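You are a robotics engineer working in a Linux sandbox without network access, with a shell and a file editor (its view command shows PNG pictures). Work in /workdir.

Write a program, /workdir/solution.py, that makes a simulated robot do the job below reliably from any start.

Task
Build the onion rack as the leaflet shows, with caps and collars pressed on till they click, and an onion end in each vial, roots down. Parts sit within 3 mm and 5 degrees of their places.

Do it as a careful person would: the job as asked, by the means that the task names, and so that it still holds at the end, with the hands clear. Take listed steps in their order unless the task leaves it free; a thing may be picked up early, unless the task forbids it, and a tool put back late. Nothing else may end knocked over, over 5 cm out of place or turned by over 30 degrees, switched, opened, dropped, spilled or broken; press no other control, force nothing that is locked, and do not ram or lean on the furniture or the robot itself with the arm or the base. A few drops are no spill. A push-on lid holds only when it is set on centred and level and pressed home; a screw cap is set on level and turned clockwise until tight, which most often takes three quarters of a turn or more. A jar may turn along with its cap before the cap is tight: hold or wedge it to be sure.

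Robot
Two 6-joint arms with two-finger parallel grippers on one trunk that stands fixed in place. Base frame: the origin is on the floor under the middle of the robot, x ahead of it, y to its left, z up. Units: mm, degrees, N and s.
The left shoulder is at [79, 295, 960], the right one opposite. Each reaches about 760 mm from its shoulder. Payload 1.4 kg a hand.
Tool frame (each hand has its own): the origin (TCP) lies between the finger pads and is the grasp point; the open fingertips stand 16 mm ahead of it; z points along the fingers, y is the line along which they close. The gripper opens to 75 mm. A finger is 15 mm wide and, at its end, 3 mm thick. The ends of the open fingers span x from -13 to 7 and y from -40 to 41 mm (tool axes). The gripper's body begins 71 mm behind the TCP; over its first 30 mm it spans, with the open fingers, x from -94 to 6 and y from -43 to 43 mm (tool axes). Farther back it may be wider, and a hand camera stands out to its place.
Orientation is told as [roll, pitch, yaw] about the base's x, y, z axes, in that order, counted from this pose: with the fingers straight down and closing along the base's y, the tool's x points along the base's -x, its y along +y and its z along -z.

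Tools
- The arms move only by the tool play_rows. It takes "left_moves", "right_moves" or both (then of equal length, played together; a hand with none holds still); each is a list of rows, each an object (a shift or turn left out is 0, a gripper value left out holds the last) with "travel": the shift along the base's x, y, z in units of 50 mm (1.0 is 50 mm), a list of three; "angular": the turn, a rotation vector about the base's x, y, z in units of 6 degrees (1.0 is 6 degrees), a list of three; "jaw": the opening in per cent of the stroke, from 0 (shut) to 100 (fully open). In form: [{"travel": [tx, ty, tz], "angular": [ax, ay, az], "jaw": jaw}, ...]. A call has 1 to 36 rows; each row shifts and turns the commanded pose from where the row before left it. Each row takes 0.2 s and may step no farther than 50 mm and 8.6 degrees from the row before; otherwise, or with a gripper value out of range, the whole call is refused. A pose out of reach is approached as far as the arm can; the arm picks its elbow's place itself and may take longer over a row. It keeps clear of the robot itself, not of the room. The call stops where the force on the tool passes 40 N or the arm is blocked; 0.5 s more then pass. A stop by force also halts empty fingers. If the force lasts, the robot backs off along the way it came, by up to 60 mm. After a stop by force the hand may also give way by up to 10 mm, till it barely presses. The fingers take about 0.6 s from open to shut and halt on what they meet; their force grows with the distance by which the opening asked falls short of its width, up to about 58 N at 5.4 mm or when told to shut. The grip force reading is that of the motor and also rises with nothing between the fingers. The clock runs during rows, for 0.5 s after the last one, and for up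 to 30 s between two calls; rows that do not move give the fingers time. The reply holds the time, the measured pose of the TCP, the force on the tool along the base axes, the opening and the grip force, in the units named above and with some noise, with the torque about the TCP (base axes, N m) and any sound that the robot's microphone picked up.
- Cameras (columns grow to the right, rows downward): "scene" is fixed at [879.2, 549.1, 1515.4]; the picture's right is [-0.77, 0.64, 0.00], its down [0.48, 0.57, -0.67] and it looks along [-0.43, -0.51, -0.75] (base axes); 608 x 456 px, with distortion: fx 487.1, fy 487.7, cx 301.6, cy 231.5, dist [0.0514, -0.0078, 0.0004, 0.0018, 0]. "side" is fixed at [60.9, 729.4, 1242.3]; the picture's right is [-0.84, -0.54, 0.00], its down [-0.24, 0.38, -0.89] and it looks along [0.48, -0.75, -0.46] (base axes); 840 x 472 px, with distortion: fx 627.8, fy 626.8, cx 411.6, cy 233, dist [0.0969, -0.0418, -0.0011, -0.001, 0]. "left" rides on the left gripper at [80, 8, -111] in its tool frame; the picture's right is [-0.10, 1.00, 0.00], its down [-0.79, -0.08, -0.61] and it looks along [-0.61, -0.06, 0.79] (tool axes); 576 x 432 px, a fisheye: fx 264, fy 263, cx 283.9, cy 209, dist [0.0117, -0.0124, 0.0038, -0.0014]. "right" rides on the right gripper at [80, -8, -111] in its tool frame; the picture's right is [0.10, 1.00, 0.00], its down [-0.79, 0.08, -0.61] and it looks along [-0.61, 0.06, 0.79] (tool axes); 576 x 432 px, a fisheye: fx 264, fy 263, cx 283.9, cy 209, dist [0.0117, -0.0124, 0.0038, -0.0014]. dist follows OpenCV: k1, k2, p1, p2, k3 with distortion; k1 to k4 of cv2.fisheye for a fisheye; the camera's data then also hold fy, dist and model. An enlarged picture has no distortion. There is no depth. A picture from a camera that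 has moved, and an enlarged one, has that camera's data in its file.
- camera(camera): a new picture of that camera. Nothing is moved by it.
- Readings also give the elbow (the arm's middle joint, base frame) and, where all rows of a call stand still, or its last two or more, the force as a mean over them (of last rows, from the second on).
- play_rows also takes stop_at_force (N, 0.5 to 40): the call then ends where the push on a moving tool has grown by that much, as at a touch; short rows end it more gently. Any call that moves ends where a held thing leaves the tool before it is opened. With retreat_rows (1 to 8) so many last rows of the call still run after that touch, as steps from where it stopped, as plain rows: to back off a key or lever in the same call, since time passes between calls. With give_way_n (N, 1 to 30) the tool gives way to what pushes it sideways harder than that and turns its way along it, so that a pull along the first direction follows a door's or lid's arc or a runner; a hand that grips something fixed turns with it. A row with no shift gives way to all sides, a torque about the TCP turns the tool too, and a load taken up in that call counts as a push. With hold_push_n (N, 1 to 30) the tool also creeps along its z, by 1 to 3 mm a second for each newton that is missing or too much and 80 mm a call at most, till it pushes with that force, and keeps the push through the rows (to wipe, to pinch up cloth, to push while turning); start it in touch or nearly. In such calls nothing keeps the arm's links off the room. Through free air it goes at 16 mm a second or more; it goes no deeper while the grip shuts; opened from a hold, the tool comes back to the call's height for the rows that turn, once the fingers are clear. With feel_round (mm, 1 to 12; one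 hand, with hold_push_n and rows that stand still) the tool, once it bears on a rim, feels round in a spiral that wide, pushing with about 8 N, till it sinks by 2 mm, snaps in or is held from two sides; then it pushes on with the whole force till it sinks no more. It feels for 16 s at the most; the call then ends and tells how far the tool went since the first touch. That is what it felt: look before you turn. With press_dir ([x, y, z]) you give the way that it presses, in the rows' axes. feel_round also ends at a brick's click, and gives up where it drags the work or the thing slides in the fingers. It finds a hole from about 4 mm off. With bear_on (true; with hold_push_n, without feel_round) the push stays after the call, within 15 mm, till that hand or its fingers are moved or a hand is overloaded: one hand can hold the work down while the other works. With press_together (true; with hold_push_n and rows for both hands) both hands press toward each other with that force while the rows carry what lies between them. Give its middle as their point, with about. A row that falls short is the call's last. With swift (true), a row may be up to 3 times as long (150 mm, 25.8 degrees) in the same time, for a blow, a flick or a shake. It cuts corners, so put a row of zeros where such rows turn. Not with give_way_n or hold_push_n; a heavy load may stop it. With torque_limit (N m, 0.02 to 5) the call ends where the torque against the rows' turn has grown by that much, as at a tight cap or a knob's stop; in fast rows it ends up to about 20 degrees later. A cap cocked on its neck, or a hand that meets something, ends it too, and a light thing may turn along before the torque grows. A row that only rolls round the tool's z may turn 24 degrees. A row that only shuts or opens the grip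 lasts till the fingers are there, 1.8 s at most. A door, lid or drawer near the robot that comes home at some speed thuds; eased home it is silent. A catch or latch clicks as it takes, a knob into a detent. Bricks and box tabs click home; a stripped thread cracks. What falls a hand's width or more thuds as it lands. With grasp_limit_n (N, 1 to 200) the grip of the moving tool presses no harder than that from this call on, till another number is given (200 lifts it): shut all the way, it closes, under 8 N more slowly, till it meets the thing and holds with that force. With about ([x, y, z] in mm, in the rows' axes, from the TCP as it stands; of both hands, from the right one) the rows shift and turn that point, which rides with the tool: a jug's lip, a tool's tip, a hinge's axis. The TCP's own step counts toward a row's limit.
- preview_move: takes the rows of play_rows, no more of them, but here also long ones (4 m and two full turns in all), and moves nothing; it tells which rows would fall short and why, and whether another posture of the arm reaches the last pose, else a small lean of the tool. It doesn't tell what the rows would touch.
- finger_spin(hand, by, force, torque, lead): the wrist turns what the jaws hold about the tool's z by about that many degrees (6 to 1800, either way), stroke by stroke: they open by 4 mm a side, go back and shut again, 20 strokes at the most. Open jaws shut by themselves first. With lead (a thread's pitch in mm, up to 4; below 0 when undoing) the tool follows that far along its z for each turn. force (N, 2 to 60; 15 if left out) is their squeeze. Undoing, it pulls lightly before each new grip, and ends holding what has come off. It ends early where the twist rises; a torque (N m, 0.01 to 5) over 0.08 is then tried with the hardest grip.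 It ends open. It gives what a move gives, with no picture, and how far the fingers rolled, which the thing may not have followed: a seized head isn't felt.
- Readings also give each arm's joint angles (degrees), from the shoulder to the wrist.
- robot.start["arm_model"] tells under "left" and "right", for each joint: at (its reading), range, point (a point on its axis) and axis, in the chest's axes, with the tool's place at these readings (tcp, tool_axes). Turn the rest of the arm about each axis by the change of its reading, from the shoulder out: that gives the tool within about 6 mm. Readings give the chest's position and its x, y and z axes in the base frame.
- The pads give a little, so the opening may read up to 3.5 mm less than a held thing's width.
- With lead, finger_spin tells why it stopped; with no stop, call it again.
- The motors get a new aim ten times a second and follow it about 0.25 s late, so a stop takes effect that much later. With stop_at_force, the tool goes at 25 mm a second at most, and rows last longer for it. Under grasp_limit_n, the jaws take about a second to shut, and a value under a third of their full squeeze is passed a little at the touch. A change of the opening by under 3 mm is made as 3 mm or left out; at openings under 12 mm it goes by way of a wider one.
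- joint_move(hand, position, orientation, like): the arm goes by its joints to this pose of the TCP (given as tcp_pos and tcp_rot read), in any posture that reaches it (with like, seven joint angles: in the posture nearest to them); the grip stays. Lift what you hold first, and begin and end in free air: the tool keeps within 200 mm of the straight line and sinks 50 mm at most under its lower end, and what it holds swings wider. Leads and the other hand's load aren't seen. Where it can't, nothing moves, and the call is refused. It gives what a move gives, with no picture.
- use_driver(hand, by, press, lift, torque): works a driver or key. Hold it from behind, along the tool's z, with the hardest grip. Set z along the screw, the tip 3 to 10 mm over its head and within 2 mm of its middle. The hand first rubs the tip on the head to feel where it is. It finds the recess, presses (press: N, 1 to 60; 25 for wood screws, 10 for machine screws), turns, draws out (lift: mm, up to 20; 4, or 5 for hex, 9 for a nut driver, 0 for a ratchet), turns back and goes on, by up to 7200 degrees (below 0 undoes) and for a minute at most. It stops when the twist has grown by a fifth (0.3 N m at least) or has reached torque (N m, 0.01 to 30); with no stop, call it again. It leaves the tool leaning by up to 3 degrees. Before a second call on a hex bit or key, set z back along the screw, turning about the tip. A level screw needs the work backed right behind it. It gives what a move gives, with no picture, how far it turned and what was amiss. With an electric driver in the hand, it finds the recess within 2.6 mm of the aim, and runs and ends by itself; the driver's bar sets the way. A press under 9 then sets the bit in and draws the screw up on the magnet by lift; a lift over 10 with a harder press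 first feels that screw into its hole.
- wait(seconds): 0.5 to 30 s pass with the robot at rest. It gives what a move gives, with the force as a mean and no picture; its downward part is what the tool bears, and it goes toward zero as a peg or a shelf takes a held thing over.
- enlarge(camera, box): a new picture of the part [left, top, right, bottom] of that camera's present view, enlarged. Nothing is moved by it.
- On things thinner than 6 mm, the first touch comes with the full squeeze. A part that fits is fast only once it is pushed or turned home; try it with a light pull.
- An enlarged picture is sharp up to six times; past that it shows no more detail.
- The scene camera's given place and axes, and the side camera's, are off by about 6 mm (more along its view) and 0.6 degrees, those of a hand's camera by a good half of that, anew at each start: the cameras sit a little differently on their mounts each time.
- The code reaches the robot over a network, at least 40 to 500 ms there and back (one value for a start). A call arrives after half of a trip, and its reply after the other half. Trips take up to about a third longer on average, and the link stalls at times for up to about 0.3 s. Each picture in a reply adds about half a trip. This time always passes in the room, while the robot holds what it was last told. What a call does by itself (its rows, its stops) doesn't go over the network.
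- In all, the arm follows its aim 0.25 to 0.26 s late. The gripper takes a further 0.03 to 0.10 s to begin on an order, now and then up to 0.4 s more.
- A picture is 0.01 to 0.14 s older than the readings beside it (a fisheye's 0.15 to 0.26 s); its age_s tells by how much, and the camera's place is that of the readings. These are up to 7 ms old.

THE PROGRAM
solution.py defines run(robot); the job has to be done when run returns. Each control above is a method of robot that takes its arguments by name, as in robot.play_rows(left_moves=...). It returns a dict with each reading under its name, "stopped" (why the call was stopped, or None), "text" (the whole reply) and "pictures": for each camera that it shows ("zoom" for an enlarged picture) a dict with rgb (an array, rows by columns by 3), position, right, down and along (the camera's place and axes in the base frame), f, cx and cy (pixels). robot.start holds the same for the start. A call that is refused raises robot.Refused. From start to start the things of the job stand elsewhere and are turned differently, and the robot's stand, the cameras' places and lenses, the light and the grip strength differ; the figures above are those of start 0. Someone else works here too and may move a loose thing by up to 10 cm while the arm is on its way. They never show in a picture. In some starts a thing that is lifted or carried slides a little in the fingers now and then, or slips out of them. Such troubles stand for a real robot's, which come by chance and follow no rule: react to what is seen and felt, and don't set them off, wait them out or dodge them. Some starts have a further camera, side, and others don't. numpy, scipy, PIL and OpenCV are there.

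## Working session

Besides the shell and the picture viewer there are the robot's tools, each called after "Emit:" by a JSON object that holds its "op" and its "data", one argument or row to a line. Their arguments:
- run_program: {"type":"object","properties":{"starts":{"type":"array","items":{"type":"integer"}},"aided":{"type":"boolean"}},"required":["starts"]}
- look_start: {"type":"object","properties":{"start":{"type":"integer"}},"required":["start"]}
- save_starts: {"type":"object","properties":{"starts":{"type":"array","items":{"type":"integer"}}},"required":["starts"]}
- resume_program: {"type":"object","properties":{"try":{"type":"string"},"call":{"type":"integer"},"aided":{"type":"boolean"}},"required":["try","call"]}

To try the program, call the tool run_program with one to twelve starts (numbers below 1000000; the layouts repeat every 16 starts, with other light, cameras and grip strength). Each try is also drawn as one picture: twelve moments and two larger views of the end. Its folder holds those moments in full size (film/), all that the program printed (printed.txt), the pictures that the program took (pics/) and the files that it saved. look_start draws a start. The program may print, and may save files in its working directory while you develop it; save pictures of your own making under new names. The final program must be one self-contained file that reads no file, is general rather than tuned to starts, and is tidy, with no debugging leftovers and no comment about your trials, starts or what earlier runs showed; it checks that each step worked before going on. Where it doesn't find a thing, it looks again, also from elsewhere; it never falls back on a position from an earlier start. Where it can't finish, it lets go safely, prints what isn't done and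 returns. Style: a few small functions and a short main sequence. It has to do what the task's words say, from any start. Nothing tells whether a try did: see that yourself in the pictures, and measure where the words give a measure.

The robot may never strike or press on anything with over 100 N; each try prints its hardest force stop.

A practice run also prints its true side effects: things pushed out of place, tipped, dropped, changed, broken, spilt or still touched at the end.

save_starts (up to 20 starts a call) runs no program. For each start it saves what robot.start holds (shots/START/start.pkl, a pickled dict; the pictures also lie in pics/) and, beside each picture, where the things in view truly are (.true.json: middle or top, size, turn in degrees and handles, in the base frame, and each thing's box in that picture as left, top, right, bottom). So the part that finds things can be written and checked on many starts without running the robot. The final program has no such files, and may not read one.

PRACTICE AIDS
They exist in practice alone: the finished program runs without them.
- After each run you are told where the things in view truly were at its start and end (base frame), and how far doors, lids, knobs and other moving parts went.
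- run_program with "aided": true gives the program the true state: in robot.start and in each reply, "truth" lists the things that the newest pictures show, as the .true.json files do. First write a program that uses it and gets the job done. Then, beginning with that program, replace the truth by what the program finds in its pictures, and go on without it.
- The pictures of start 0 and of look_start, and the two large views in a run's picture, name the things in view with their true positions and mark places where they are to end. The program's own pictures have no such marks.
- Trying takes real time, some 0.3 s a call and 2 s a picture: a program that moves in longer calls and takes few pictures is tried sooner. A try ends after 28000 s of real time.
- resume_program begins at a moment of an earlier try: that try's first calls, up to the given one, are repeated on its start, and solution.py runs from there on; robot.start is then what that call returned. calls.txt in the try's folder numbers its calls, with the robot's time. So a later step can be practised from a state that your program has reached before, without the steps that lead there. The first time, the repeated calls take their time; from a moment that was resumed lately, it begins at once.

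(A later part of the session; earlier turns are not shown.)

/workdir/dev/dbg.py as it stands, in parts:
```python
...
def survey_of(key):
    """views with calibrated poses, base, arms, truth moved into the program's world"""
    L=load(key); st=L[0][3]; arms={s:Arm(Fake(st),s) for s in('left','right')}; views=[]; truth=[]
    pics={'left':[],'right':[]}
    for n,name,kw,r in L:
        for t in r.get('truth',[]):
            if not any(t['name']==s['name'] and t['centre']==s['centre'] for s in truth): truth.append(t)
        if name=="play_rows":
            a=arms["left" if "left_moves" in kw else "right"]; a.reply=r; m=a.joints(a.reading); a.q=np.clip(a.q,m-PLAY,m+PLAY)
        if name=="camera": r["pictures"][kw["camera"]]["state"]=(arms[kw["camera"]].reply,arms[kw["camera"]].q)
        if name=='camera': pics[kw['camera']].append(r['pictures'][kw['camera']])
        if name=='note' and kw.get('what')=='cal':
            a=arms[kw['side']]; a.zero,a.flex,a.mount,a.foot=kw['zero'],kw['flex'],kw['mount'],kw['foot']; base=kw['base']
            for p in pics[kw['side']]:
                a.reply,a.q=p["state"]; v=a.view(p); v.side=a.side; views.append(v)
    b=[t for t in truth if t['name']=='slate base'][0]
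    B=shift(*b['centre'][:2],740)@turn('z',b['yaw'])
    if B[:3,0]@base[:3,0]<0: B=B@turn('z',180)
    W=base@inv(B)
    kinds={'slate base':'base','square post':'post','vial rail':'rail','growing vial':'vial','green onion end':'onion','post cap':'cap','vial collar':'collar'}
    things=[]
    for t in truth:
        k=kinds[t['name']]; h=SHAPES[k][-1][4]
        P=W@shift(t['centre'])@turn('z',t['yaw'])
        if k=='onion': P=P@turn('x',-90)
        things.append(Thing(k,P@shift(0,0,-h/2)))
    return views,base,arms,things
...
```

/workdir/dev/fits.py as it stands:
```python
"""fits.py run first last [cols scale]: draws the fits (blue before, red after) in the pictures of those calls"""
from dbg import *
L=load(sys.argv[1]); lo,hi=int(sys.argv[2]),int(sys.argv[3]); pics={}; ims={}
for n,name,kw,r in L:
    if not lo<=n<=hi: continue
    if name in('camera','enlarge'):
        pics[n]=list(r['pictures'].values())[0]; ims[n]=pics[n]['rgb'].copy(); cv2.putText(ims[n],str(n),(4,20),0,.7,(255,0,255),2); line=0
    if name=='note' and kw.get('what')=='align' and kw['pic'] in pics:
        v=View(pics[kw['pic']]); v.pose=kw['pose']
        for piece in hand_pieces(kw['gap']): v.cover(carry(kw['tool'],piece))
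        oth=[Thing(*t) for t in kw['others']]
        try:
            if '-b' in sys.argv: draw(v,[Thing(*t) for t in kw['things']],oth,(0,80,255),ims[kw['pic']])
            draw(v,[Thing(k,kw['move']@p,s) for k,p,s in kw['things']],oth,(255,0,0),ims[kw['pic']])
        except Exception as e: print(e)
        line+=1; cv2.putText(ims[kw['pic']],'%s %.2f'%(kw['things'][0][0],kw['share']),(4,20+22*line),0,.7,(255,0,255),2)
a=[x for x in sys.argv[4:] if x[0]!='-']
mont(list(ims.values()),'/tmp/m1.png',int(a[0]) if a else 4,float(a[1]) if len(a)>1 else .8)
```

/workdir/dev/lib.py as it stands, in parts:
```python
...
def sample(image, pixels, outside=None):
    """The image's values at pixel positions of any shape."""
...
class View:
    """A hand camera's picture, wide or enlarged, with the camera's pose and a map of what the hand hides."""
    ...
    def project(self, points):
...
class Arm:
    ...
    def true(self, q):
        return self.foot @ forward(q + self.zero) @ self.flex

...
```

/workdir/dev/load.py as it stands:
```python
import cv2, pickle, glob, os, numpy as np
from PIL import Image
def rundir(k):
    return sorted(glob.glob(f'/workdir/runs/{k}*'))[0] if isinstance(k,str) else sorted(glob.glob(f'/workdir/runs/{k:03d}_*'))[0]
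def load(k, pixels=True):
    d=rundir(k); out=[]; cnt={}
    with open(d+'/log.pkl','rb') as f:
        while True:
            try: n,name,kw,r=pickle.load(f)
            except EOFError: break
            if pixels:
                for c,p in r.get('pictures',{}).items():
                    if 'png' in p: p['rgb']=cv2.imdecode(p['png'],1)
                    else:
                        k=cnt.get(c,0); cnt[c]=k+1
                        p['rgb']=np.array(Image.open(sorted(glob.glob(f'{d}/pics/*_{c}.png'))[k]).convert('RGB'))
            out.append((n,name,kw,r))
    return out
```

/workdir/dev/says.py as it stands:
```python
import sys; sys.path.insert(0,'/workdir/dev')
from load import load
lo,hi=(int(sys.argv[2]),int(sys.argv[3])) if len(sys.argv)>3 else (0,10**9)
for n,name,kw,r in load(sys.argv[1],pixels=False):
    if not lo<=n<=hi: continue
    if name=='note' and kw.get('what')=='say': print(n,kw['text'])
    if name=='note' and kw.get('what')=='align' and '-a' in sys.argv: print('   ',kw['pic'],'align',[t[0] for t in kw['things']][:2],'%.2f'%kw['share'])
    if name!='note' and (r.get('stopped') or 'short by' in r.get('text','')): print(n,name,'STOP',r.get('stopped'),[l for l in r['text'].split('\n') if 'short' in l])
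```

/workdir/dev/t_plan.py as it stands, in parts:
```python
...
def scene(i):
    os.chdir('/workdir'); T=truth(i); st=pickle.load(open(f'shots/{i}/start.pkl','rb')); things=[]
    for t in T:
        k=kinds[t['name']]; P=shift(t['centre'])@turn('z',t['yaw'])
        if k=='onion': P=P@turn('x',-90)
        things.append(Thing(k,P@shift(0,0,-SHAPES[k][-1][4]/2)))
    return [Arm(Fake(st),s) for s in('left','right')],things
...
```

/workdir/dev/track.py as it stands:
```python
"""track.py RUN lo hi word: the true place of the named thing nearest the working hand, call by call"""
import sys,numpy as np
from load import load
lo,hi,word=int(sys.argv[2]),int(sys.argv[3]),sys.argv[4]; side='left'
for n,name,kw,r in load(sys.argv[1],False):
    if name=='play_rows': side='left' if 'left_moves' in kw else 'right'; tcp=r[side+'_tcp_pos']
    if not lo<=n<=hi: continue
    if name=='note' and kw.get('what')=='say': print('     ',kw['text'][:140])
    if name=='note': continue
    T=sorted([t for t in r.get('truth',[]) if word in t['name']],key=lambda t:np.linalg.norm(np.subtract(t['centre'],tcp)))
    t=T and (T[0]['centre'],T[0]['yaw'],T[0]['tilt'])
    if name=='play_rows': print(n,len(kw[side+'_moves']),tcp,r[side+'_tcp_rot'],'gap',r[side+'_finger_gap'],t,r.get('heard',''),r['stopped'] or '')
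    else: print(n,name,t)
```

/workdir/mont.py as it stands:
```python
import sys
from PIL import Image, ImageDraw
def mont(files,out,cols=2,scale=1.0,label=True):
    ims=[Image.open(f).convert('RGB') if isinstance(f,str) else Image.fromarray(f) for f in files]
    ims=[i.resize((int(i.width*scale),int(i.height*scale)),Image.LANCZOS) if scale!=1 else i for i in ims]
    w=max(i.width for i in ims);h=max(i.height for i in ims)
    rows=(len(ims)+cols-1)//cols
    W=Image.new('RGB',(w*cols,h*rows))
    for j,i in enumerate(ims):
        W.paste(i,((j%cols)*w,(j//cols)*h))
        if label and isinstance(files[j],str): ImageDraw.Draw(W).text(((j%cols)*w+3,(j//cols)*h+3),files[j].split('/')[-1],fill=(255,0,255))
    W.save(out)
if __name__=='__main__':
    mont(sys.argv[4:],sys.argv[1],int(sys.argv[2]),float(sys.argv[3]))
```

```bash
cd /workdir/dev; for s in 18 20 17 19; do echo "== $s"; python says.py 016_start$s | cut -c1-170 | grep -v STOP; done
```

```text
== 18
58 20 0 11.5 60 err [1.  1.8 2.8] gaps 24.0 24.0 23.6 ok True inhand True [ 1.   2.   0.4 -0.1 -0.1 -0. ] 
       ([574.0, -146.0, 758.0], -96.0, 0) ([576.0, -144.0, 758.0], -96.0, 0) ([578.0, -140.0, 798.0], -96.0, 1)
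74 30 0 11.5 60 err [-2.2 -0.2 -1. ] gaps 25.6 25.6 25.6 ok True inhand True [-1.5 -0.3 -1.2 -0.2 -1.2  0.3] 
       ([571.0, -148.0, 758.0], -96.0, 0) ([572.0, -147.0, 758.0], -96.0, 1) ([573.0, -146.0, 796.0], -96.0, 2)
90 40 0 11.5 60 err [-0.7 -0.4 -1.5] gaps 23.2 23.2 23.2 ok True inhand True [  5.9  -1.   -2.8  -2.9 -19.7  -0.6] 
       ([573.0, -147.0, 758.0], -96.0, 0) ([587.0, -144.0, 767.0], -96.0, 22) ([589.0, -141.0, 805.0], -96.0, 23)
106 30 3 11.5 60 err [-3.3  0.  -3.2] gaps 28.0 28.0 28.0 ok True inhand True [-0.6 -0.2  0.  -0.3  0.6 -0. ] 
       ([573.0, -148.0, 758.0], -96.0, 0) ([575.0, -148.0, 758.0], -96.0, 1) ([576.0, -146.0, 795.0], -96.0, 1)
122 30 -3 11.5 60 err [ 0.  -0.  -0.8] gaps 26.4 26.4 26.4 ok True inhand True [-0.2 -0.2 -0.  -0.2 -3.7 -0.1] 
       ([573.0, -148.0, 758.0], -96.0, 0) ([571.0, -147.0, 758.0], -96.0, 1) ([569.0, -146.0, 794.0], -96.0, 1)
138 30 0 11.5 20 err [ 1.1 -0.2  1.6] gaps 26.8 26.4 26.4 ok True inhand True [ 1.8 -0.4  1.7 -0.2 -2.1  0.3] 
       ([572.0, -147.0, 758.0], -96.0, 0) ([574.0, -147.0, 758.0], -95.0, 0) ([574.0, -145.0, 796.0], -95.0, 2)
152 40 0 11.5 20 err [ 1.3  1.2 -0.3] gaps 28.0 0.0 0.0 ok False inhand True [-3.8  0.1 -4.8  1.3 12.8 -0.7] 
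       ([573.0, -148.0, 758.0], -96.0, 0) ([578.0, -145.0, 758.0], -96.0, 1) ([584.0, -146.0, 758.0], -94.0, 0)
166 30 0 8 60 err [-1.7 -0.3 -2.5] gaps 23.2 22.0 22.0 ok True inhand True [  1.8  -0.4  -2.2  -1.8 -12.6   0.1] 
       ([584.0, -146.0, 758.0], -94.0, 0) ([589.0, -145.0, 762.0], -94.0, 8) ([592.0, -142.0, 801.0], -94.0, 15)
182 45 0 11.5 60 err [-1.2  1.  -1.7] gaps 21.2 21.2 21.2 ok True inhand True [  4.7   0.6   0.1  -2.4 -17.6  -0.4] 
       ([574.0, -147.0, 758.0], -96.0, 0) ([588.0, -145.0, 759.0], -96.0, 34) ([589.0, -145.0, 793.0], -96.0, 34)
198 20 0 14 60 err [-0.8 -1.1  3.8] gaps 24.0 24.0 24.0 ok True inhand True [-0.6 -1.1 -0.9  0.1  0.  -0.1] 
       ([577.0, -147.0, 746.0], -96.0, 0) ([577.0, -148.0, 746.0], -96.0, 0) ([578.0, -145.0, 785.0], -96.0, 1)
214 30 0 14 60 err [-0.9 -0.1  3.7] gaps 24.4 22.4 22.4 ok True inhand True [  3.5  -0.5  -2.1  -1.2 -12.5   0.2] 
       ([576.0, -147.0, 746.0], -96.0, 0) ([580.0, -146.0, 747.0], -96.0, 3) ([582.0, -144.0, 784.0], -95.0, 14)
230 40 0 14 60 err [0.  0.2 3.6] gaps 23.2 21.6 21.6 ok True inhand True [  3.4   1.9  -1.2  -1.2 -15.2   0.8] 
       ([577.0, -147.0, 746.0], -96.0, 0) ([592.0, -145.0, 751.0], -97.0, 11) ([593.0, -142.0, 786.0], -96.0, 19)
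246 40 3 11.5 60 err [-0.9 -0.6  1.1] gaps 21.2 21.2 21.2 ok True inhand True [ 7.7 -1.3 -4.2 -1.4 -8.4 -0.3] 
       ([582.0, -139.0, 746.0], -97.0, 0) ([600.0, -138.0, 750.0], -97.0, 11) ([599.0, -135.0, 789.0], -97.0, 11)
262 40 -3 11.5 60 err [-1.6  0.1  1.3] gaps 22.4 21.6 21.2 ok True inhand True [  3.   -0.4  -3.8  -1.7 -14.4  -0.1] 
       ([573.0, -146.0, 746.0], -96.0, 0) ([584.0, -144.0, 751.0], -96.0, 13) ([585.0, -141.0, 785.0], -96.0, 17)
== 20
53 20 0 11.5 60 err [1.4 1.3 2.2] gaps 24.0 24.0 24.0 ok True inhand True [ 1.9  1.3 -0.  -0.   0.5  0. ] 
       ([567.0, -195.0, 758.0], -80.0, 0) ([570.0, -194.0, 758.0], -80.0, 0) ([568.0, -194.0, 796.0], -80.0, 0)
69 30 0 11.5 60 err [-2.1 -0.  -0.1] gaps 27.0 27.0 27.0 ok True inhand True [-1.7  0.3  2.   0.1  0.1 -0.1] 
       ([567.0, -195.0, 758.0], -80.0, 0) ([565.0, -195.0, 758.0], -80.0, 0) ([565.0, -193.0, 793.0], -80.0, 0)
85 40 0 11.5 60 err [-0.4  0.3 -2.6] gaps 26.2 25.9 25.9 ok True inhand True [ 3.   0.9 -1.8  1.6 -9.9  0.1] 
       ([566.0, -195.0, 758.0], -80.0, 0) ([576.0, -194.0, 762.0], -80.0, 10) ([576.0, -192.0, 796.0], -80.0, 12)
101 30 3 11.5 60 err [-1.  -0.  -0.6] gaps 25.9 25.9 25.9 ok True inhand True [ 2.7  0.8 -0.2 -0.  -0.3 -0.1] 
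       ([566.0, -196.0, 758.0], -80.0, 0) ([570.0, -194.0, 758.0], -80.0, 1) ([574.0, -193.0, 795.0], -80.0, 2)
117 30 -3 11.5 60 err [ 0.2  0.3 -0.4] gaps 26.2 26.2 26.2 ok True inhand True [-2.4  0.1  0.5 -0.1 -0.3 -0.1] 
       ([567.0, -196.0, 758.0], -80.0, 0) ([566.0, -195.0, 758.0], -79.0, 0) ([565.0, -192.0, 792.0], -79.0, 1)
133 30 0 11.5 20 err [-3.   0.2 -2.5] gaps 27.8 27.5 27.5 ok True inhand True [-2.5  0.1 -0.6 -0.  -0.7 -0.1] 
       ([570.0, -197.0, 758.0], -80.0, 0) ([570.0, -195.0, 758.0], -80.0, 0) ([574.0, -194.0, 795.0], -80.0, 2)
147 40 0 11.5 20 err [-1.3  0.  -1.6] gaps 27.3 0.0 0.0 ok False inhand False [0. 0. 0. 0. 0. 0.] 
       ([564.0, -195.0, 758.0], -80.0, 0) ([570.0, -194.0, 759.0], -81.0, 2) ([576.0, -192.0, 758.0], -79.0, 0)
161 30 0 8 60 err [-1.7 -0.6 -1.6] gaps 24.0 22.1 22.1 ok True inhand True [  1.9  -0.1  -1.8   1.6 -11.9  -0.1] 
       ([576.0, -192.0, 758.0], -79.0, 0) ([576.0, -192.0, 759.0], -80.0, 2) ([583.0, -190.0, 797.0], -79.0, 13)
177 45 0 11.5 60 err [ 0.5 -0.6  0.3] gaps 21.3 21.3 21.3 ok True inhand True [  2.2   0.3   2.9   3.  -15.9  -0.1] 
       ([568.0, -196.0, 758.0], -80.0, 0) ([583.0, -196.0, 759.0], -80.0, 34) ([583.0, -194.0, 795.0], -80.0, 34)
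193 20 0 14 60 err [-0.5 -0.2 -0.9] gaps 29.2 29.2 29.2 ok True inhand True [ 2.5  0.3  1.1  1.3 -9.6 -0.1] 
       ([574.0, -194.0, 753.0], -80.0, 16) ([573.0, -197.0, 752.0], -80.0, 13) ([573.0, -196.0, 788.0], -80.0, 14)
209 30 0 14 60 err [-0.9  0.3  3.7] gaps 24.3 22.7 22.7 ok True inhand True [  3.3   0.8  -1.3   1.9 -10.   -0. ] 
       ([568.0, -195.0, 746.0], -80.0, 0) ([571.0, -194.0, 747.0], -80.0, 2) ([573.0, -192.0, 780.0], -79.0, 11)
225 40 0 14 60 err [-0.1  0.3  3.5] gaps 26.2 21.3 21.3 ok True inhand True [  3.3   6.7  -1.1   2.8 -17.9  -0. ] 
       ([569.0, -195.0, 746.0], -80.0, 0) ([573.0, -194.0, 746.0], -80.0, 1) ([577.0, -191.0, 776.0], -80.0, 22)
241 40 3 11.5 60 err [0.1 0.5 0.9] gaps 26.2 21.3 21.3 ok True inhand True [  2.8   3.3  -0.3   2.5 -16.6   0.1] 
       ([577.0, -198.0, 746.0], -81.0, 0) ([584.0, -197.0, 746.0], -81.0, 1) ([587.0, -195.0, 776.0], -81.0, 22)
257 40 -3 11.5 60 err [-0.6  0.3  1.3] gaps 21.3 21.3 21.3 ok True inhand True [ 1.2  0.5 -6.   0.6 -5.7  0.3] 
       ([578.0, -195.0, 746.0], -82.0, 0) ([588.0, -192.0, 749.0], -81.0, 8) ([588.0, -193.0, 786.0], -82.0, 9)
== 17
53 20 0 11.5 60 err [ 1.5  0.  -0.8] gaps 26.3 26.1 26.1 ok True inhand True [ 1.9 -0.3 -0.1 -0.3  1.3 -0. ] 
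       ([573.0, -65.0, 758.0], -83.0, 0) ([576.0, -65.0, 758.0], -83.0, 1) ([574.0, -62.0, 797.0], -84.0, 0)
69 30 0 11.5 60 err [-1.6 -0.6 -1. ] gaps 25.9 25.7 25.7 ok True inhand True [-1.1 -0.6 -0.3  0.  -0.3  0.1] 
       ([569.0, -66.0, 758.0], -83.0, 0) ([569.0, -65.0, 758.0], -82.0, 1) ([570.0, -61.0, 799.0], -82.0, 2)
85 40 0 11.5 60 err [-1.8 -0.6 -2.2] gaps 26.1 25.9 25.9 ok True inhand True [ 0.8 -0.4 -1.2  0.5 -7.6 -0.2] 
       ([571.0, -67.0, 758.0], -83.0, 0) ([577.0, -64.0, 762.0], -82.0, 9) ([577.0, -62.0, 798.0], -83.0, 10)
101 30 3 11.5 60 err [0.7 0.3 0.2] gaps 25.2 23.6 23.6 ok True inhand True [ 6.2  0.8 -1.2  0.9 -8.8  0.2] 
       ([573.0, -66.0, 758.0], -83.0, 0) ([578.0, -66.0, 758.0], -83.0, 1) ([582.0, -61.0, 799.0], -83.0, 10)
117 30 -3 11.5 60 err [-0.3  0.1  1.6] gaps 21.8 21.8 21.4 ok True inhand True [  1.4   0.4  -2.    2.  -14.6  -0. ] 
       ([569.0, -66.0, 758.0], -82.0, 0) ([576.0, -63.0, 763.0], -82.0, 15) ([578.0, -60.0, 801.0], -82.0, 17)
133 30 0 11.5 20 err [1.3 1.2 1.8] gaps 30.8 30.8 30.8 ok True inhand True [  3.1   1.3   9.8   1.8 -11.5   0.3] 
       ([550.0, -51.0, 756.0], -85.0, 15) ([554.0, -54.0, 756.0], -86.0, 16) ([553.0, -50.0, 792.0], -85.0, 16)
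149 40 0 11.5 20 err [-1.3 -0.5 -0. ] gaps 29.3 29.2 26.6 ok True inhand True [  2.3  -0.    2.6   3.1 -15.9   0.7] 
       ([563.0, -63.0, 757.0], -83.0, 21) ([562.0, -67.0, 755.0], -83.0, 21) ([563.0, -66.0, 786.0], -83.0, 21)
165 30 0 8 60 err [-2.  -2.1 -3.4] gaps 23.6 23.6 23.6 ok True inhand True [ -0.1  -3.1  -2.8   1.4 -10.    1.4] 
       ([565.0, -67.0, 755.0], -83.0, 23) ([566.0, -65.0, 754.0], -85.0, 20) ([566.0, -61.0, 793.0], -85.0, 21)
181 45 0 11.5 60 err [ 6.2  6.6 43.6] gaps 0.0 0.0 0.0 ok True inhand True [ 8.1  3.6  7.7  1.1 -8.7  0.3] 
       ([564.0, -63.0, 753.0], -87.0, 18) ([564.0, -63.0, 753.0], -87.0, 18) ([564.0, -63.0, 753.0], -87.0, 18)
195 20 0 14 60 err [ 0.1 -0.1 -0.2] gaps 26.8 26.8 26.8 ok True inhand True [ 0.  -0.3 -0.4 -0.2  1.2 -0.3] 
       ([564.0, -63.0, 753.0], -87.0, 18) ([564.0, -63.0, 753.0], -87.0, 17) ([564.0, -61.0, 790.0], -87.0, 17)
211 30 0 14 60 err [-1.   1.   1.2] gaps 29.5 29.5 29.3 ok True inhand True [  1.3   0.9   5.9  -0.3 -10.9   0.2] 
       ([566.0, -66.0, 754.0], -85.0, 19) ([567.0, -62.0, 754.0], -86.0, 14) ([568.0, -61.0, 793.0], -86.0, 16)
227 40 0 14 60 err [ 8.3  3.1 32.3] gaps 0.0 0.0 0.0 ok True inhand False [0. 0. 0. 0. 0. 0.] 
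       ([565.0, -65.0, 754.0], -85.0, 19) ([565.0, -65.0, 754.0], -85.0, 19) ([565.0, -65.0, 754.0], -85.0, 19)
241 40 3 11.5 60 err [ 1.9  3.4 28.6] gaps 0.0 0.0 0.0 ok True inhand True [ 11.2  -4.    7.5   0.5 -16.7  -4.1] 
       ([565.0, -65.0, 754.0], -85.0, 19) ([565.0, -65.0, 754.0], -85.0, 19) ([565.0, -65.0, 754.0], -85.0, 19)
255 40 -3 11.5 60 err [ 1.4  4.1 29. ] gaps 0.0 0.0 0.0 ok True inhand True [-5.2  0.6  3.9 -1.2  8.   1.1] 
       ([565.0, -65.0, 754.0], -85.0, 19) ([565.0, -65.0, 754.0], -85.0, 19) ([565.0, -65.0, 754.0], -85.0, 19)
== 19
46 skip 20
57 30 0 11.5 60 err [-2.3 -0.7 -4.4] gaps 29.2 29.2 29.0 ok True inhand True [-2.2 -0.8  0.1 -0.2  0.3 -0. ] 
       ([611.0, -86.0, 758.0], 94.0, 0) ([609.0, -86.0, 758.0], 94.0, 0) ([612.0, -83.0, 802.0], 94.0, 2)
73 40 0 11.5 60 err [-0.5  1.3  0.2] gaps 26.2 22.2 22.2 ok True inhand True [  4.3   1.9  -3.6   0.9 -15.6  -0.6] 
       ([610.0, -85.0, 758.0], 94.0, 0) ([616.0, -83.0, 761.0], 95.0, 7) ([618.0, -82.0, 795.0], 94.0, 24)
89 30 3 11.5 60 err [-0.9 -0.3 -0.5] gaps 26.6 26.5 26.5 ok True inhand True [ 2.5 -0.4  0.3  0.  -0.5 -0. ] 
       ([615.0, -86.0, 758.0], 94.0, 0) ([619.0, -86.0, 758.0], 94.0, 1) ([619.0, -81.0, 800.0], 94.0, 2)
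105 30 -3 11.5 60 err [-1.8  0.3 -0.4] gaps 26.8 26.8 26.8 ok True inhand True [-4.5 -0.   0.6 -0.2  0.2 -0.1] 
       ([609.0, -86.0, 758.0], 94.0, 0) ([607.0, -85.0, 758.0], 94.0, 0) ([609.0, -82.0, 801.0], 94.0, 2)
121 30 0 11.5 20 err [-0.7  0.2 -2.9] gaps 29.8 29.8 29.8 ok True inhand True [-0.8 -0.1  1.8 -0.1 -0.3 -0.1] 
       ([613.0, -84.0, 758.0], 95.0, 0) ([611.0, -84.0, 758.0], 95.0, 0) ([615.0, -78.0, 803.0], 95.0, 1)
137 40 0 11.5 20 err [0.6 0.2 1.5] gaps 27.7 27.1 27.1 ok True inhand True [ 3.   0.1  0.1  0.3 -1.6 -0. ] 
       ([609.0, -86.0, 758.0], 94.0, 0) ([613.0, -86.0, 758.0], 94.0, 1) ([613.0, -83.0, 798.0], 94.0, 3)
153 30 0 8 60 err [ 0.5 -0.3  0.1] gaps 23.3 22.0 22.0 ok True inhand True [  4.6  -0.4  -0.6   0.4 -13.3  -0.4] 
       ([611.0, -85.0, 758.0], 94.0, 0) ([614.0, -87.0, 759.0], 94.0, 4) ([617.0, -83.0, 802.0], 94.0, 15)
169 45 0 11.5 60 err [5.8 3.1 9.4] gaps 21.4 21.4 21.4 ok True inhand True [-6.8 -1.7 -2.1 -0.2 11.7 -2. ] 
       ([589.0, -96.0, 756.0], 90.0, 7) ([599.0, -93.0, 758.0], 90.0, 2) ([598.0, -90.0, 795.0], 90.0, 3)
174 skip 20
185 30 0 14 60 err [2.9 0.5 4.9] gaps 22.6 21.7 21.6 ok True inhand True [ 1.7  1.8 -1.1  0.9 -4.9  1.1] 
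       ([624.0, -80.0, 758.0], 98.0, 0) ([623.0, -79.0, 758.0], 101.0, 1) ([627.0, -75.0, 803.0], 101.0, 9)
201 40 0 14 60 err [1.2 0.7 1.2] gaps 23.0 22.7 22.7 ok True inhand False [0. 0. 0. 0. 0. 0.] 
       ([617.0, -74.0, 758.0], 91.0, 0) ([633.0, -70.0, 765.0], 91.0, 22) ([632.0, -66.0, 803.0], 91.0, 25)
217 40 3 11.5 60 err [ 4.3  5.8 27.8] gaps 0.0 0.0 0.0 ok True inhand True [-5.6  2.2  3.8 -0.1  8.3  0.5] 
       ([617.0, -88.0, 754.0], 91.0, 18) ([617.0, -88.0, 754.0], 91.0, 18) ([617.0, -88.0, 754.0], 91.0, 18)
231 40 -3 11.5 60 err [ 2.3  6.  27.3] gaps 0.0 0.0 0.0 ok True inhand True [ 8.1  1.  -3.8  0.5 -9.9 -0.2] 
       ([617.0, -88.0, 754.0], 91.0, 18) ([617.0, -88.0, 754.0], 91.0, 18) ([617.0, -88.0, 754.0], 91.0, 18)
```

View /tmp/m1.png

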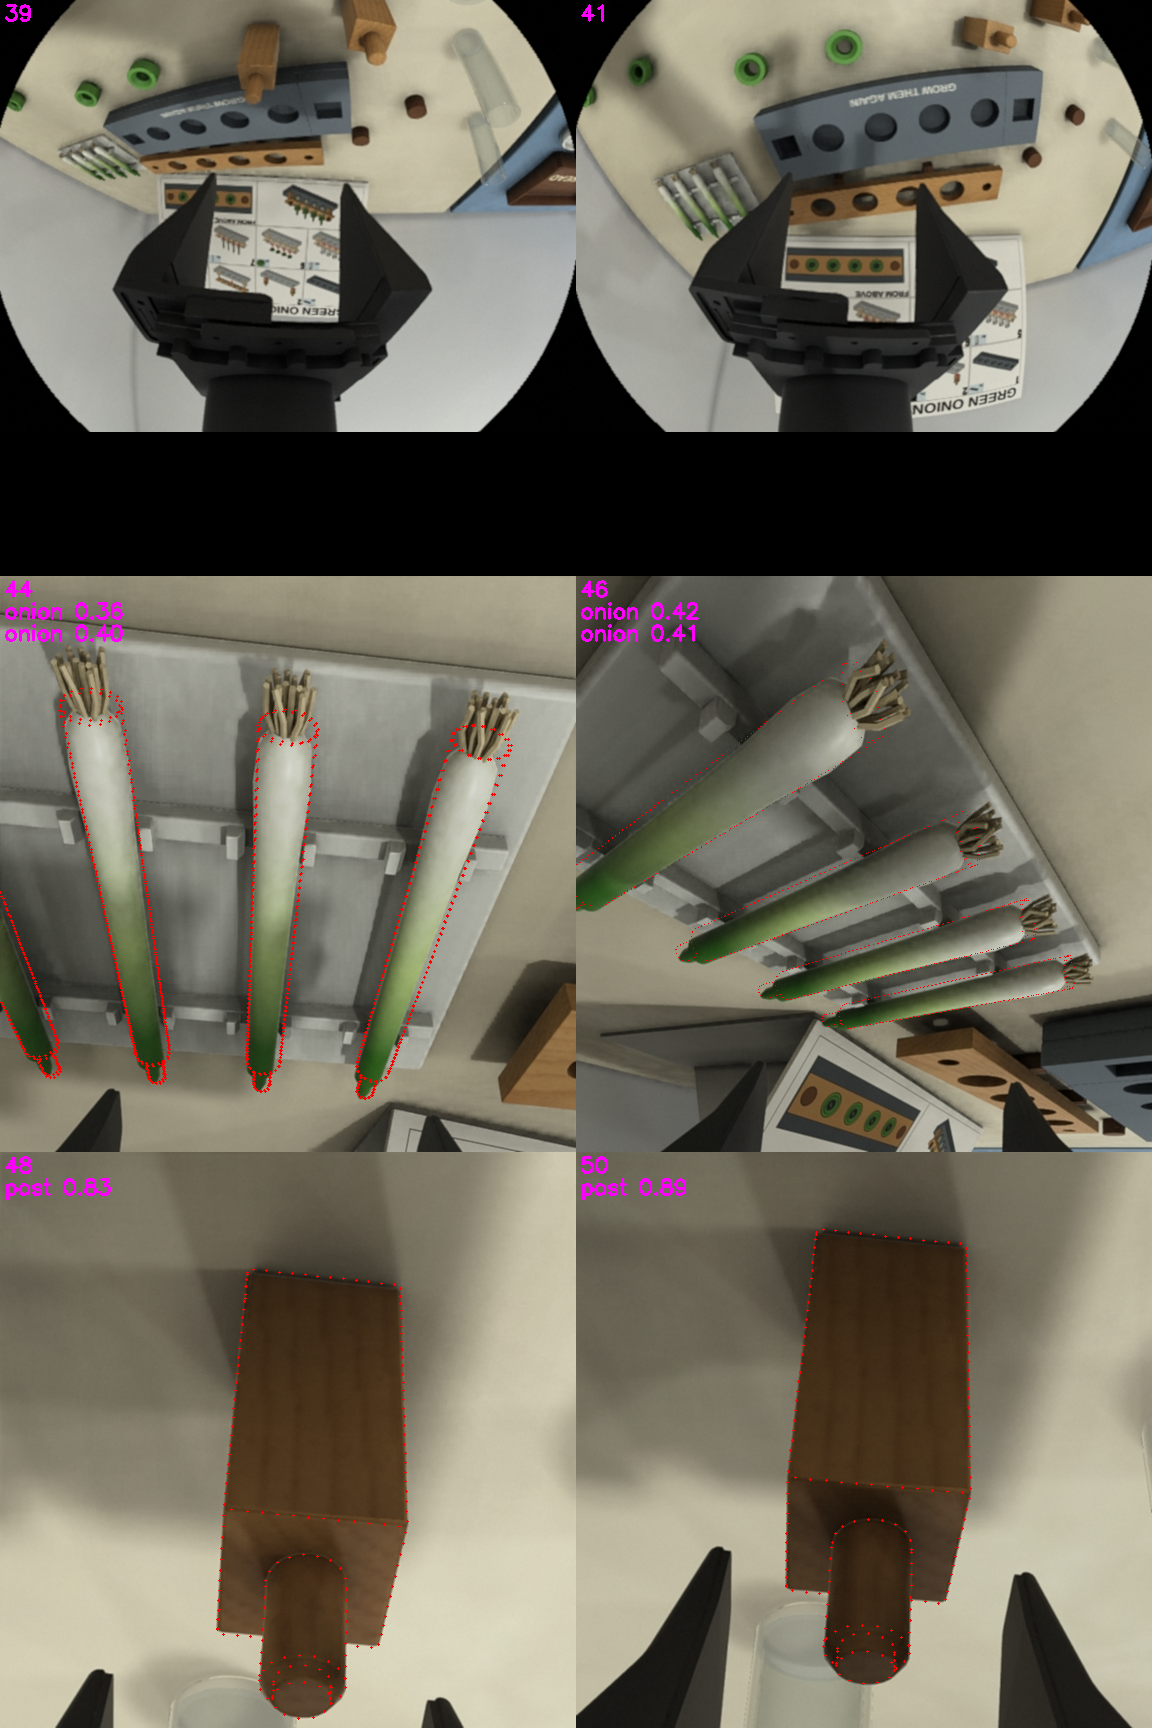

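```bash
cd /workdir
cd dev; cat > t11.py <<'E'
from dbg import *
ims=[]
for key in('015_start24','015_start22','015_start19'):
    L=load(key); pics={n:list(r['pictures'].values())[0] for n,name,kw,r in L if name=='enlarge'}
    done=set()
    for n,name,kw,r in L:
        if name=='note' and kw.get('what')=='align' and kw['things'][0][0]=='onion' and kw['pic'] not in done:
            done.add(kw['pic']); v=View(pics[kw['pic']]); v.pose=kw['pose']
            if len(done)>1: continue
            P=kw['move']@kw['things'][1][1]; o=P[:3,3]; a=P[:3,2]; s=np.cross(Z,a); print(key,o,a,v.eye,len(kw['things']))
            u,w=np.meshgrid(np.arange(-20,150,.125),np.arange(-24,24,.125))
            pts=o+u[...,None]*a+w[...,None]*s
            im=sample(v.rgb,v.project(pts)).copy()
            for k in range(-20,150,10): cv2.line(im,((k+20)*8,0),((k+20)*8,14),(255,0,0)); cv2.putText(im,str(k),((k+20)*8+2,26),0,.45,(255,0,0))
            for k in range(-20,24,2): cv2.line(im,(0,(k+24)*8),(12 if k%10 else 24,(k+24)*8),(255,0,0))
            ims.append(im)
mont(ims,'/tmp/m1.png',1,1)
E
python t11.py; python - <<'E'
import json,glob
t=[t for t in json.load(open(glob.glob('/workdir/shots/0/pics/*scene.true.json')[0]))['things'] if 'onion' in t['name']][0]; print(t)
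E
```

```text
015_start24 [ 510.1  -346.13  758.4 ] [ 1.    0.01 -0.01] [ 450.76 -347.18  898.59] 4
015_start22 [ 445.98 -362.74  757.41] [ 0.99  0.11 -0.  ] [ 385.12 -354.55  895.37] 4
015_start19 [ 533.21 -419.49  758.09] [ 1.   -0.04  0.01] [ 470.64 -420.75  899.21] 4
{'name': 'green onion end', 'centre': [566.0, -311.0, 759.0], 'size': [12.0, 12.0, 135.0], 'yaw': -66.0, 'tilt': 90, 'foot_top_z': [751.0, 767.0], 'box': [142, 152, 180, 188]}
```

View /tmp/m1.png

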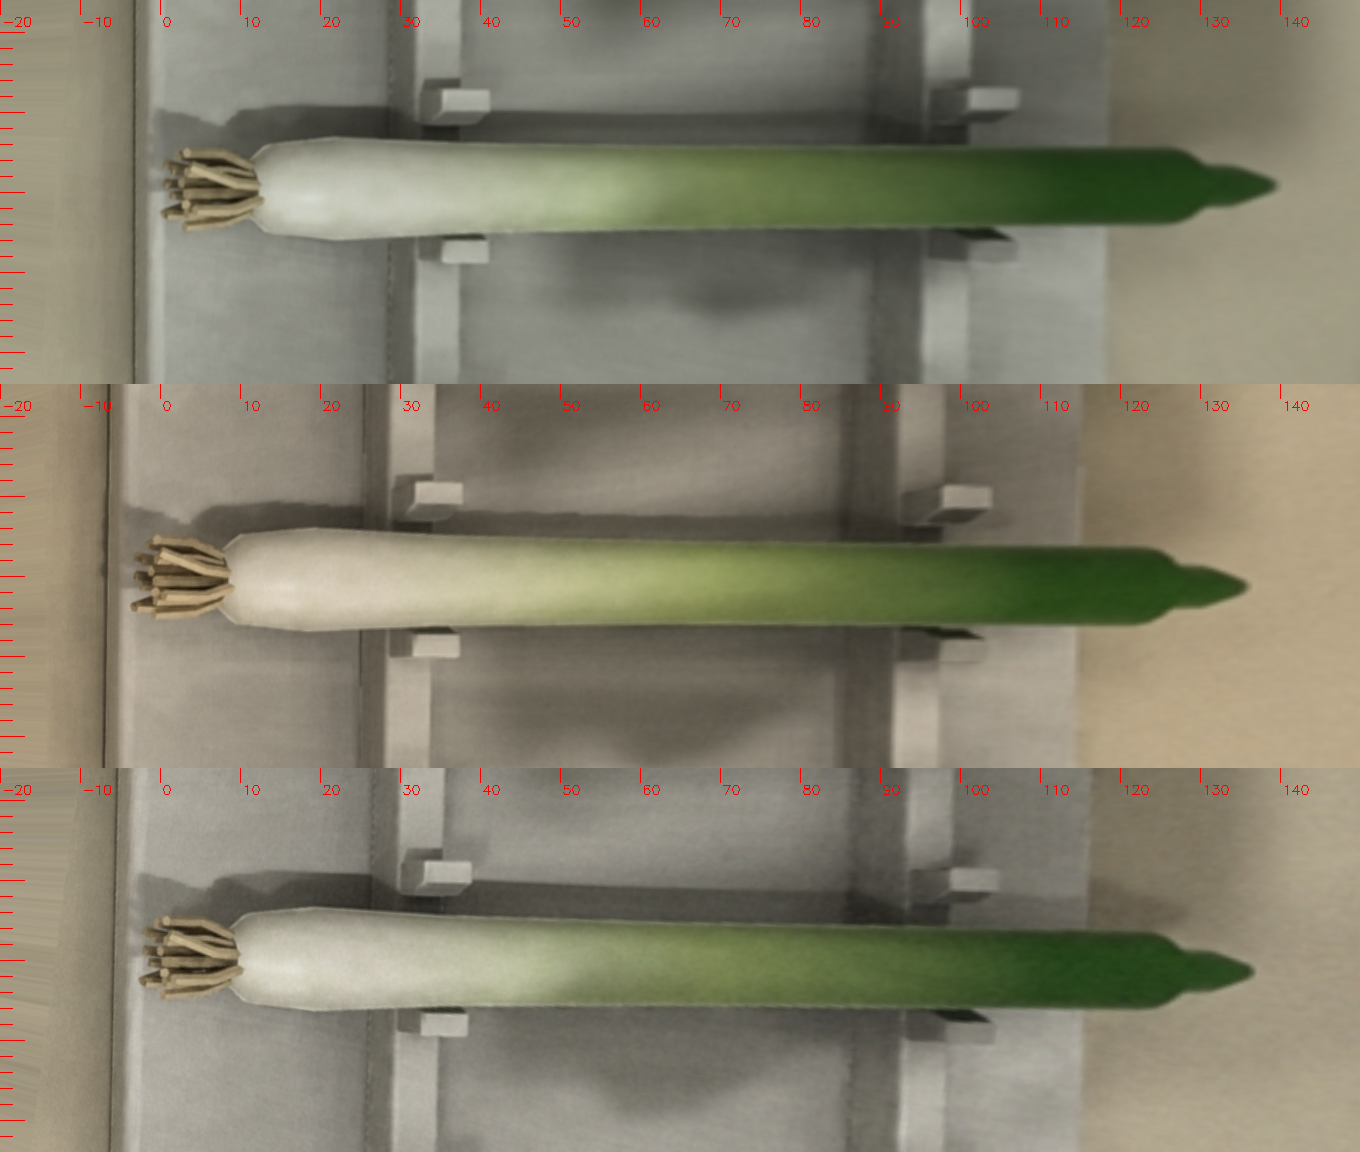

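```bash
cd /workdir/dev; python says.py 015_start24 140 260 | cut -c1-150; python track.py 015_start24 155 168 vial | cut -c1-150;  python fits.py 015_start24 148 200 4 .7
```

```text
143 vial -84 right cost 1.0 pitch 20 [ 2.7 -0.5 91.5]
152   gap 30.8 load [-0.8  0.  -2.3 -0.1  0.2  0.1]
154   load True [-1.1  0.7 -0.9  0.  -0.5 -0. ]
157   hook_in (70, 0) -> None [-7.9 -2.1 65.7 -0.4  0.6  0.2] F [-0.2, -0.9, 3.8] gap 30.5
160   sink (70,) -> False [38.8 20.4 47.4  4.  -7.7  0.4] F [2.5, 0.0, 14.6] gap 30.2
163   load True [-1.5  0.   1.1 -0.5  1.   0.2]
166   hook_in (70, 1) -> None [-9.2 -3.9 52.4 -0.7  1.7  0. ] F [-4.6, -1.4, 0.2] gap 30.2
167   sink (70,) -> True [-25.6  -5.9   4.   -0.8   4.3   0.2] F [-3.6, -1.1, 6.2] gap 30.2
171 vial -28 left cost 1.7 pitch 35 [ 0.8  4.5 90.6]
180   gap 30.8 load [-0.4  1.4 -0.5 -0.   0.   0.2]
182   load True [-5.4 -1.4  3.3  0.2 -3.8 -0.1]
185   hook_in (70, 0) -> None [-4.8  4.1 46.4  1.   1.2 -0.2] F [-2.1, 2.2, -1.1] gap 30.5
188   sink (70,) -> True [-2.5  3.  -0.   0.4  0.4  0.1] F [6.8, -7.4, 1.4] gap 30.2
192 vial 28 left cost 1.2 pitch 26 [ 3.2  1.2 91.3]
200   gap 30.8 load [ 0.1 -0.  -0.1  0.   0.1 -0.1]
202   load True [-12.9  -1.5   2.5   0.3  -8.4  -0.1]
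205   hook_in (70, 0) -> None [-14.7  10.9  68.2  -1.7  -2.3   0.2] F [-5.3, 3.1, 5.9] gap 30.8
208   load True [ 8.6  0.1 -4.3  0.4  7.6 -0.1]
211   hook_in (70, 1) -> None [-6.3  2.  48.   0.7  1.5 -0.2] F [2.5, -0.6, -1.1] gap 30.5
212   sink (70,) -> True [-3.3 -0.1  0.5 -0.   0.6 -0.2] F [5.4, -4.4, 4.9] gap 30.5
216 vial 84 left cost 1.5 pitch 20 [-0.9  2.6 91.5]
224   gap 30.8 load [-0.  -0.6 -0.4  0.5 -0.  -0.2]
226   load True [-0.4 -0.2 -0.9 -0.2  0.   0.1]
229   hook_in (70, 0) -> None [-4.   2.5 47.7  0.6  1.1  0.1] F [4.1, -1.5, 0.7] gap 30.5
230   sink (70,) -> True [-2.4  1.5  0.1  0.2  0.4  0.1] F [-4.1, 2.3, 3.0] gap 30.5
234 collar -84 right cost 1.4 pitch 20 [ 0.5  2.7 23. ]
243   gap 32.5 load [-1.1  0.3 -0.  -0.1  0.   0. ]
245   load True [-2.1  0.2  0.1 -0.2 -0.5  0.1]
248   drop_on (7, 0) -> None [-4.4 -0.  -5.8 -0.1  1.2  0.2] F [-1.7, 0.1, 1.6] gap 32.2
253   press () -> False [-11.2  -2.2 -13.5  -0.9   3.1   0.5] F [-1.7, -0.2, -1.9] gap 32.2
256   load True [ 2.   0.1 -2.9  0.3  4.5 -0.1]
256 TROUBLE the rack is not where it was seen
155 8 [509.8, -146.4, 925.4] [-1.9, -29.1, 30.2] gap 30.8 ([511.0, -148.0, 883.0], -139.0, 7)  
156 3 [510.4, -145.1, 920.2] [-2.7, -29.6, 30.3] gap 30.5 ([513.0, -150.0, 877.0], -139.0, 8)  
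157 20 [507.6, -143.8, 908.3] [-0.7, -20.9, 30.2] gap 30.5 ([504.0, -151.0, 868.0], -138.0, 2)  
        hook_in (70, 0) -> None [-7.9 -2.1 65.7 -0.4  0.6  0.2] F [-0.2, -0.9, 3.8] gap 30.5
158 16 [542.6, -127.1, 892.5] [-1.4, -31.1, 31.0] gap 30.2 ([530.0, -139.0, 858.0], -134.0, 22)  
159 27 [544.4, -127.0, 890.6] [-0.7, -31.5, 30.3] gap 30.5 ([530.0, -140.0, 857.0], -132.0, 24)  
160 27 [541.8, -129.3, 889.6] [-1.2, -30.3, 30.4] gap 30.2 ([532.0, -141.0, 855.0], -133.0, 16)  
        sink (70,) -> False [38.8 20.4 47.4  4.  -7.7  0.4] F [2.5, 0.0, 14.6] gap 30.2
161 3 [542.9, -128.5, 893.5] [-1.2, -31.1, 30.4] gap 30.2 ([532.0, -141.0, 855.0], -133.0, 16)  
162 10 [541.5, -126.9, 925.9] [-1.0, -31.0, 30.4] gap 30.2 ([532.0, -138.0, 887.0], -133.0, 14)  
163 enlarge ([532.0, -138.0, 887.0], -133.0, 14)
        load True [-1.5  0.   1.1 -0.5  1.   0.2]
164 8 [507.3, -143.6, 927.5] [-3.2, -30.7, 31.5] gap 30.2 ([497.0, -155.0, 889.0], -133.0, 15)  
165 4 [507.6, -145.9, 919.8] [-3.3, -30.9, 31.0] gap 30.2 ([497.0, -156.0, 882.0], -134.0, 15)  
166 20 [506.1, -147.8, 894.9] [-1.1, -20.9, 30.1] gap 30.2 ([491.0, -160.0, 861.0], -132.0, 24)  
        hook_in (70, 1) -> None [-9.2 -3.9 52.4 -0.7  1.7  0. ] F [-4.6, -1.4, 0.2] gap 30.2
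167 16 [493.5, -148.8, 846.1] [0.3, -18.6, 29.9] gap 30.2 ([476.0, -161.0, 814.0], -131.0, 27)  
        sink (70,) -> True [-25.6  -5.9   4.   -0.8   4.3   0.2] F [-3.6, -1.1, 6.2] gap 30.2
168 4 [492.5, -148.9, 847.2] [0.7, -18.5, 30.0] gap 30.2 ([475.0, -161.0, 814.0], -131.0, 27)  
```

View /tmp/m1.png

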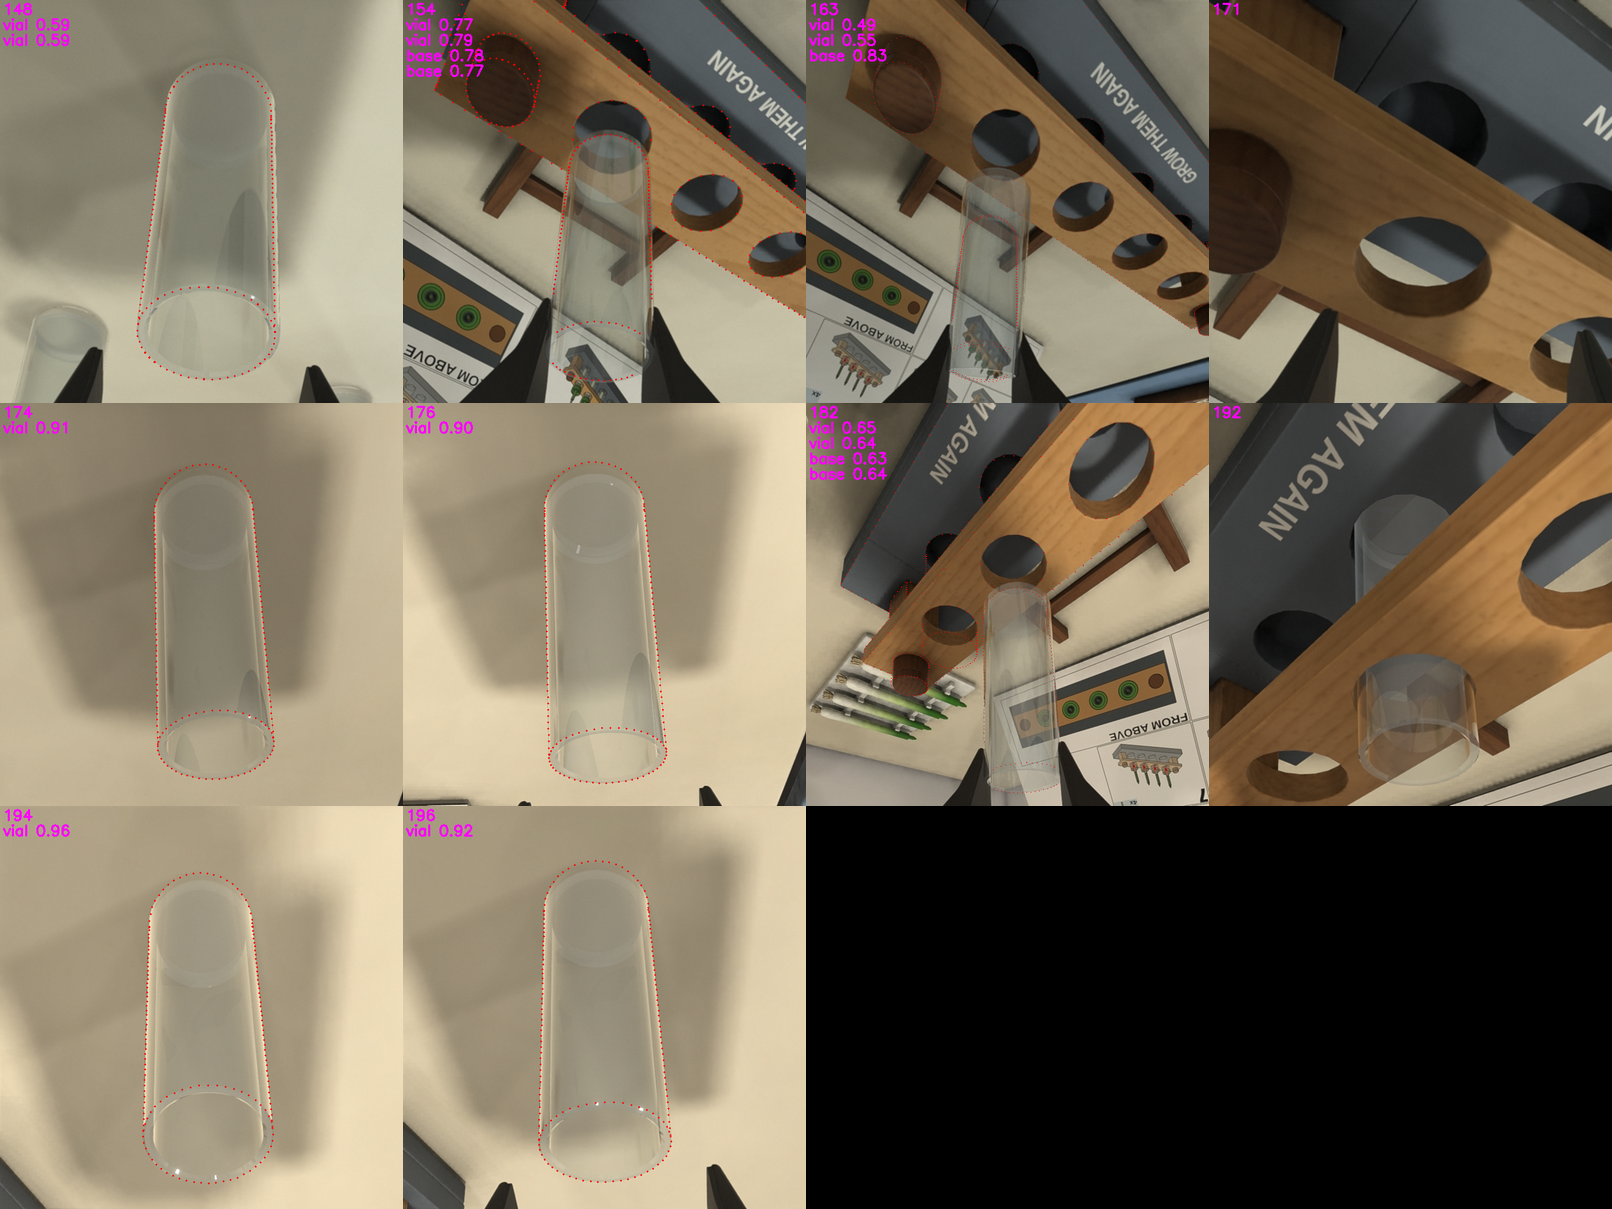

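```bash
cd /workdir
cd dev; cat > t12.py <<'E'
from dbg import *
views,base,arms,things=survey_of(sys.argv[1])
print(len(views))
mont([v.rgb for v in views],'/tmp/m1.png',6,.55)
E
python t12.py 016_start17
```

```text
18
```

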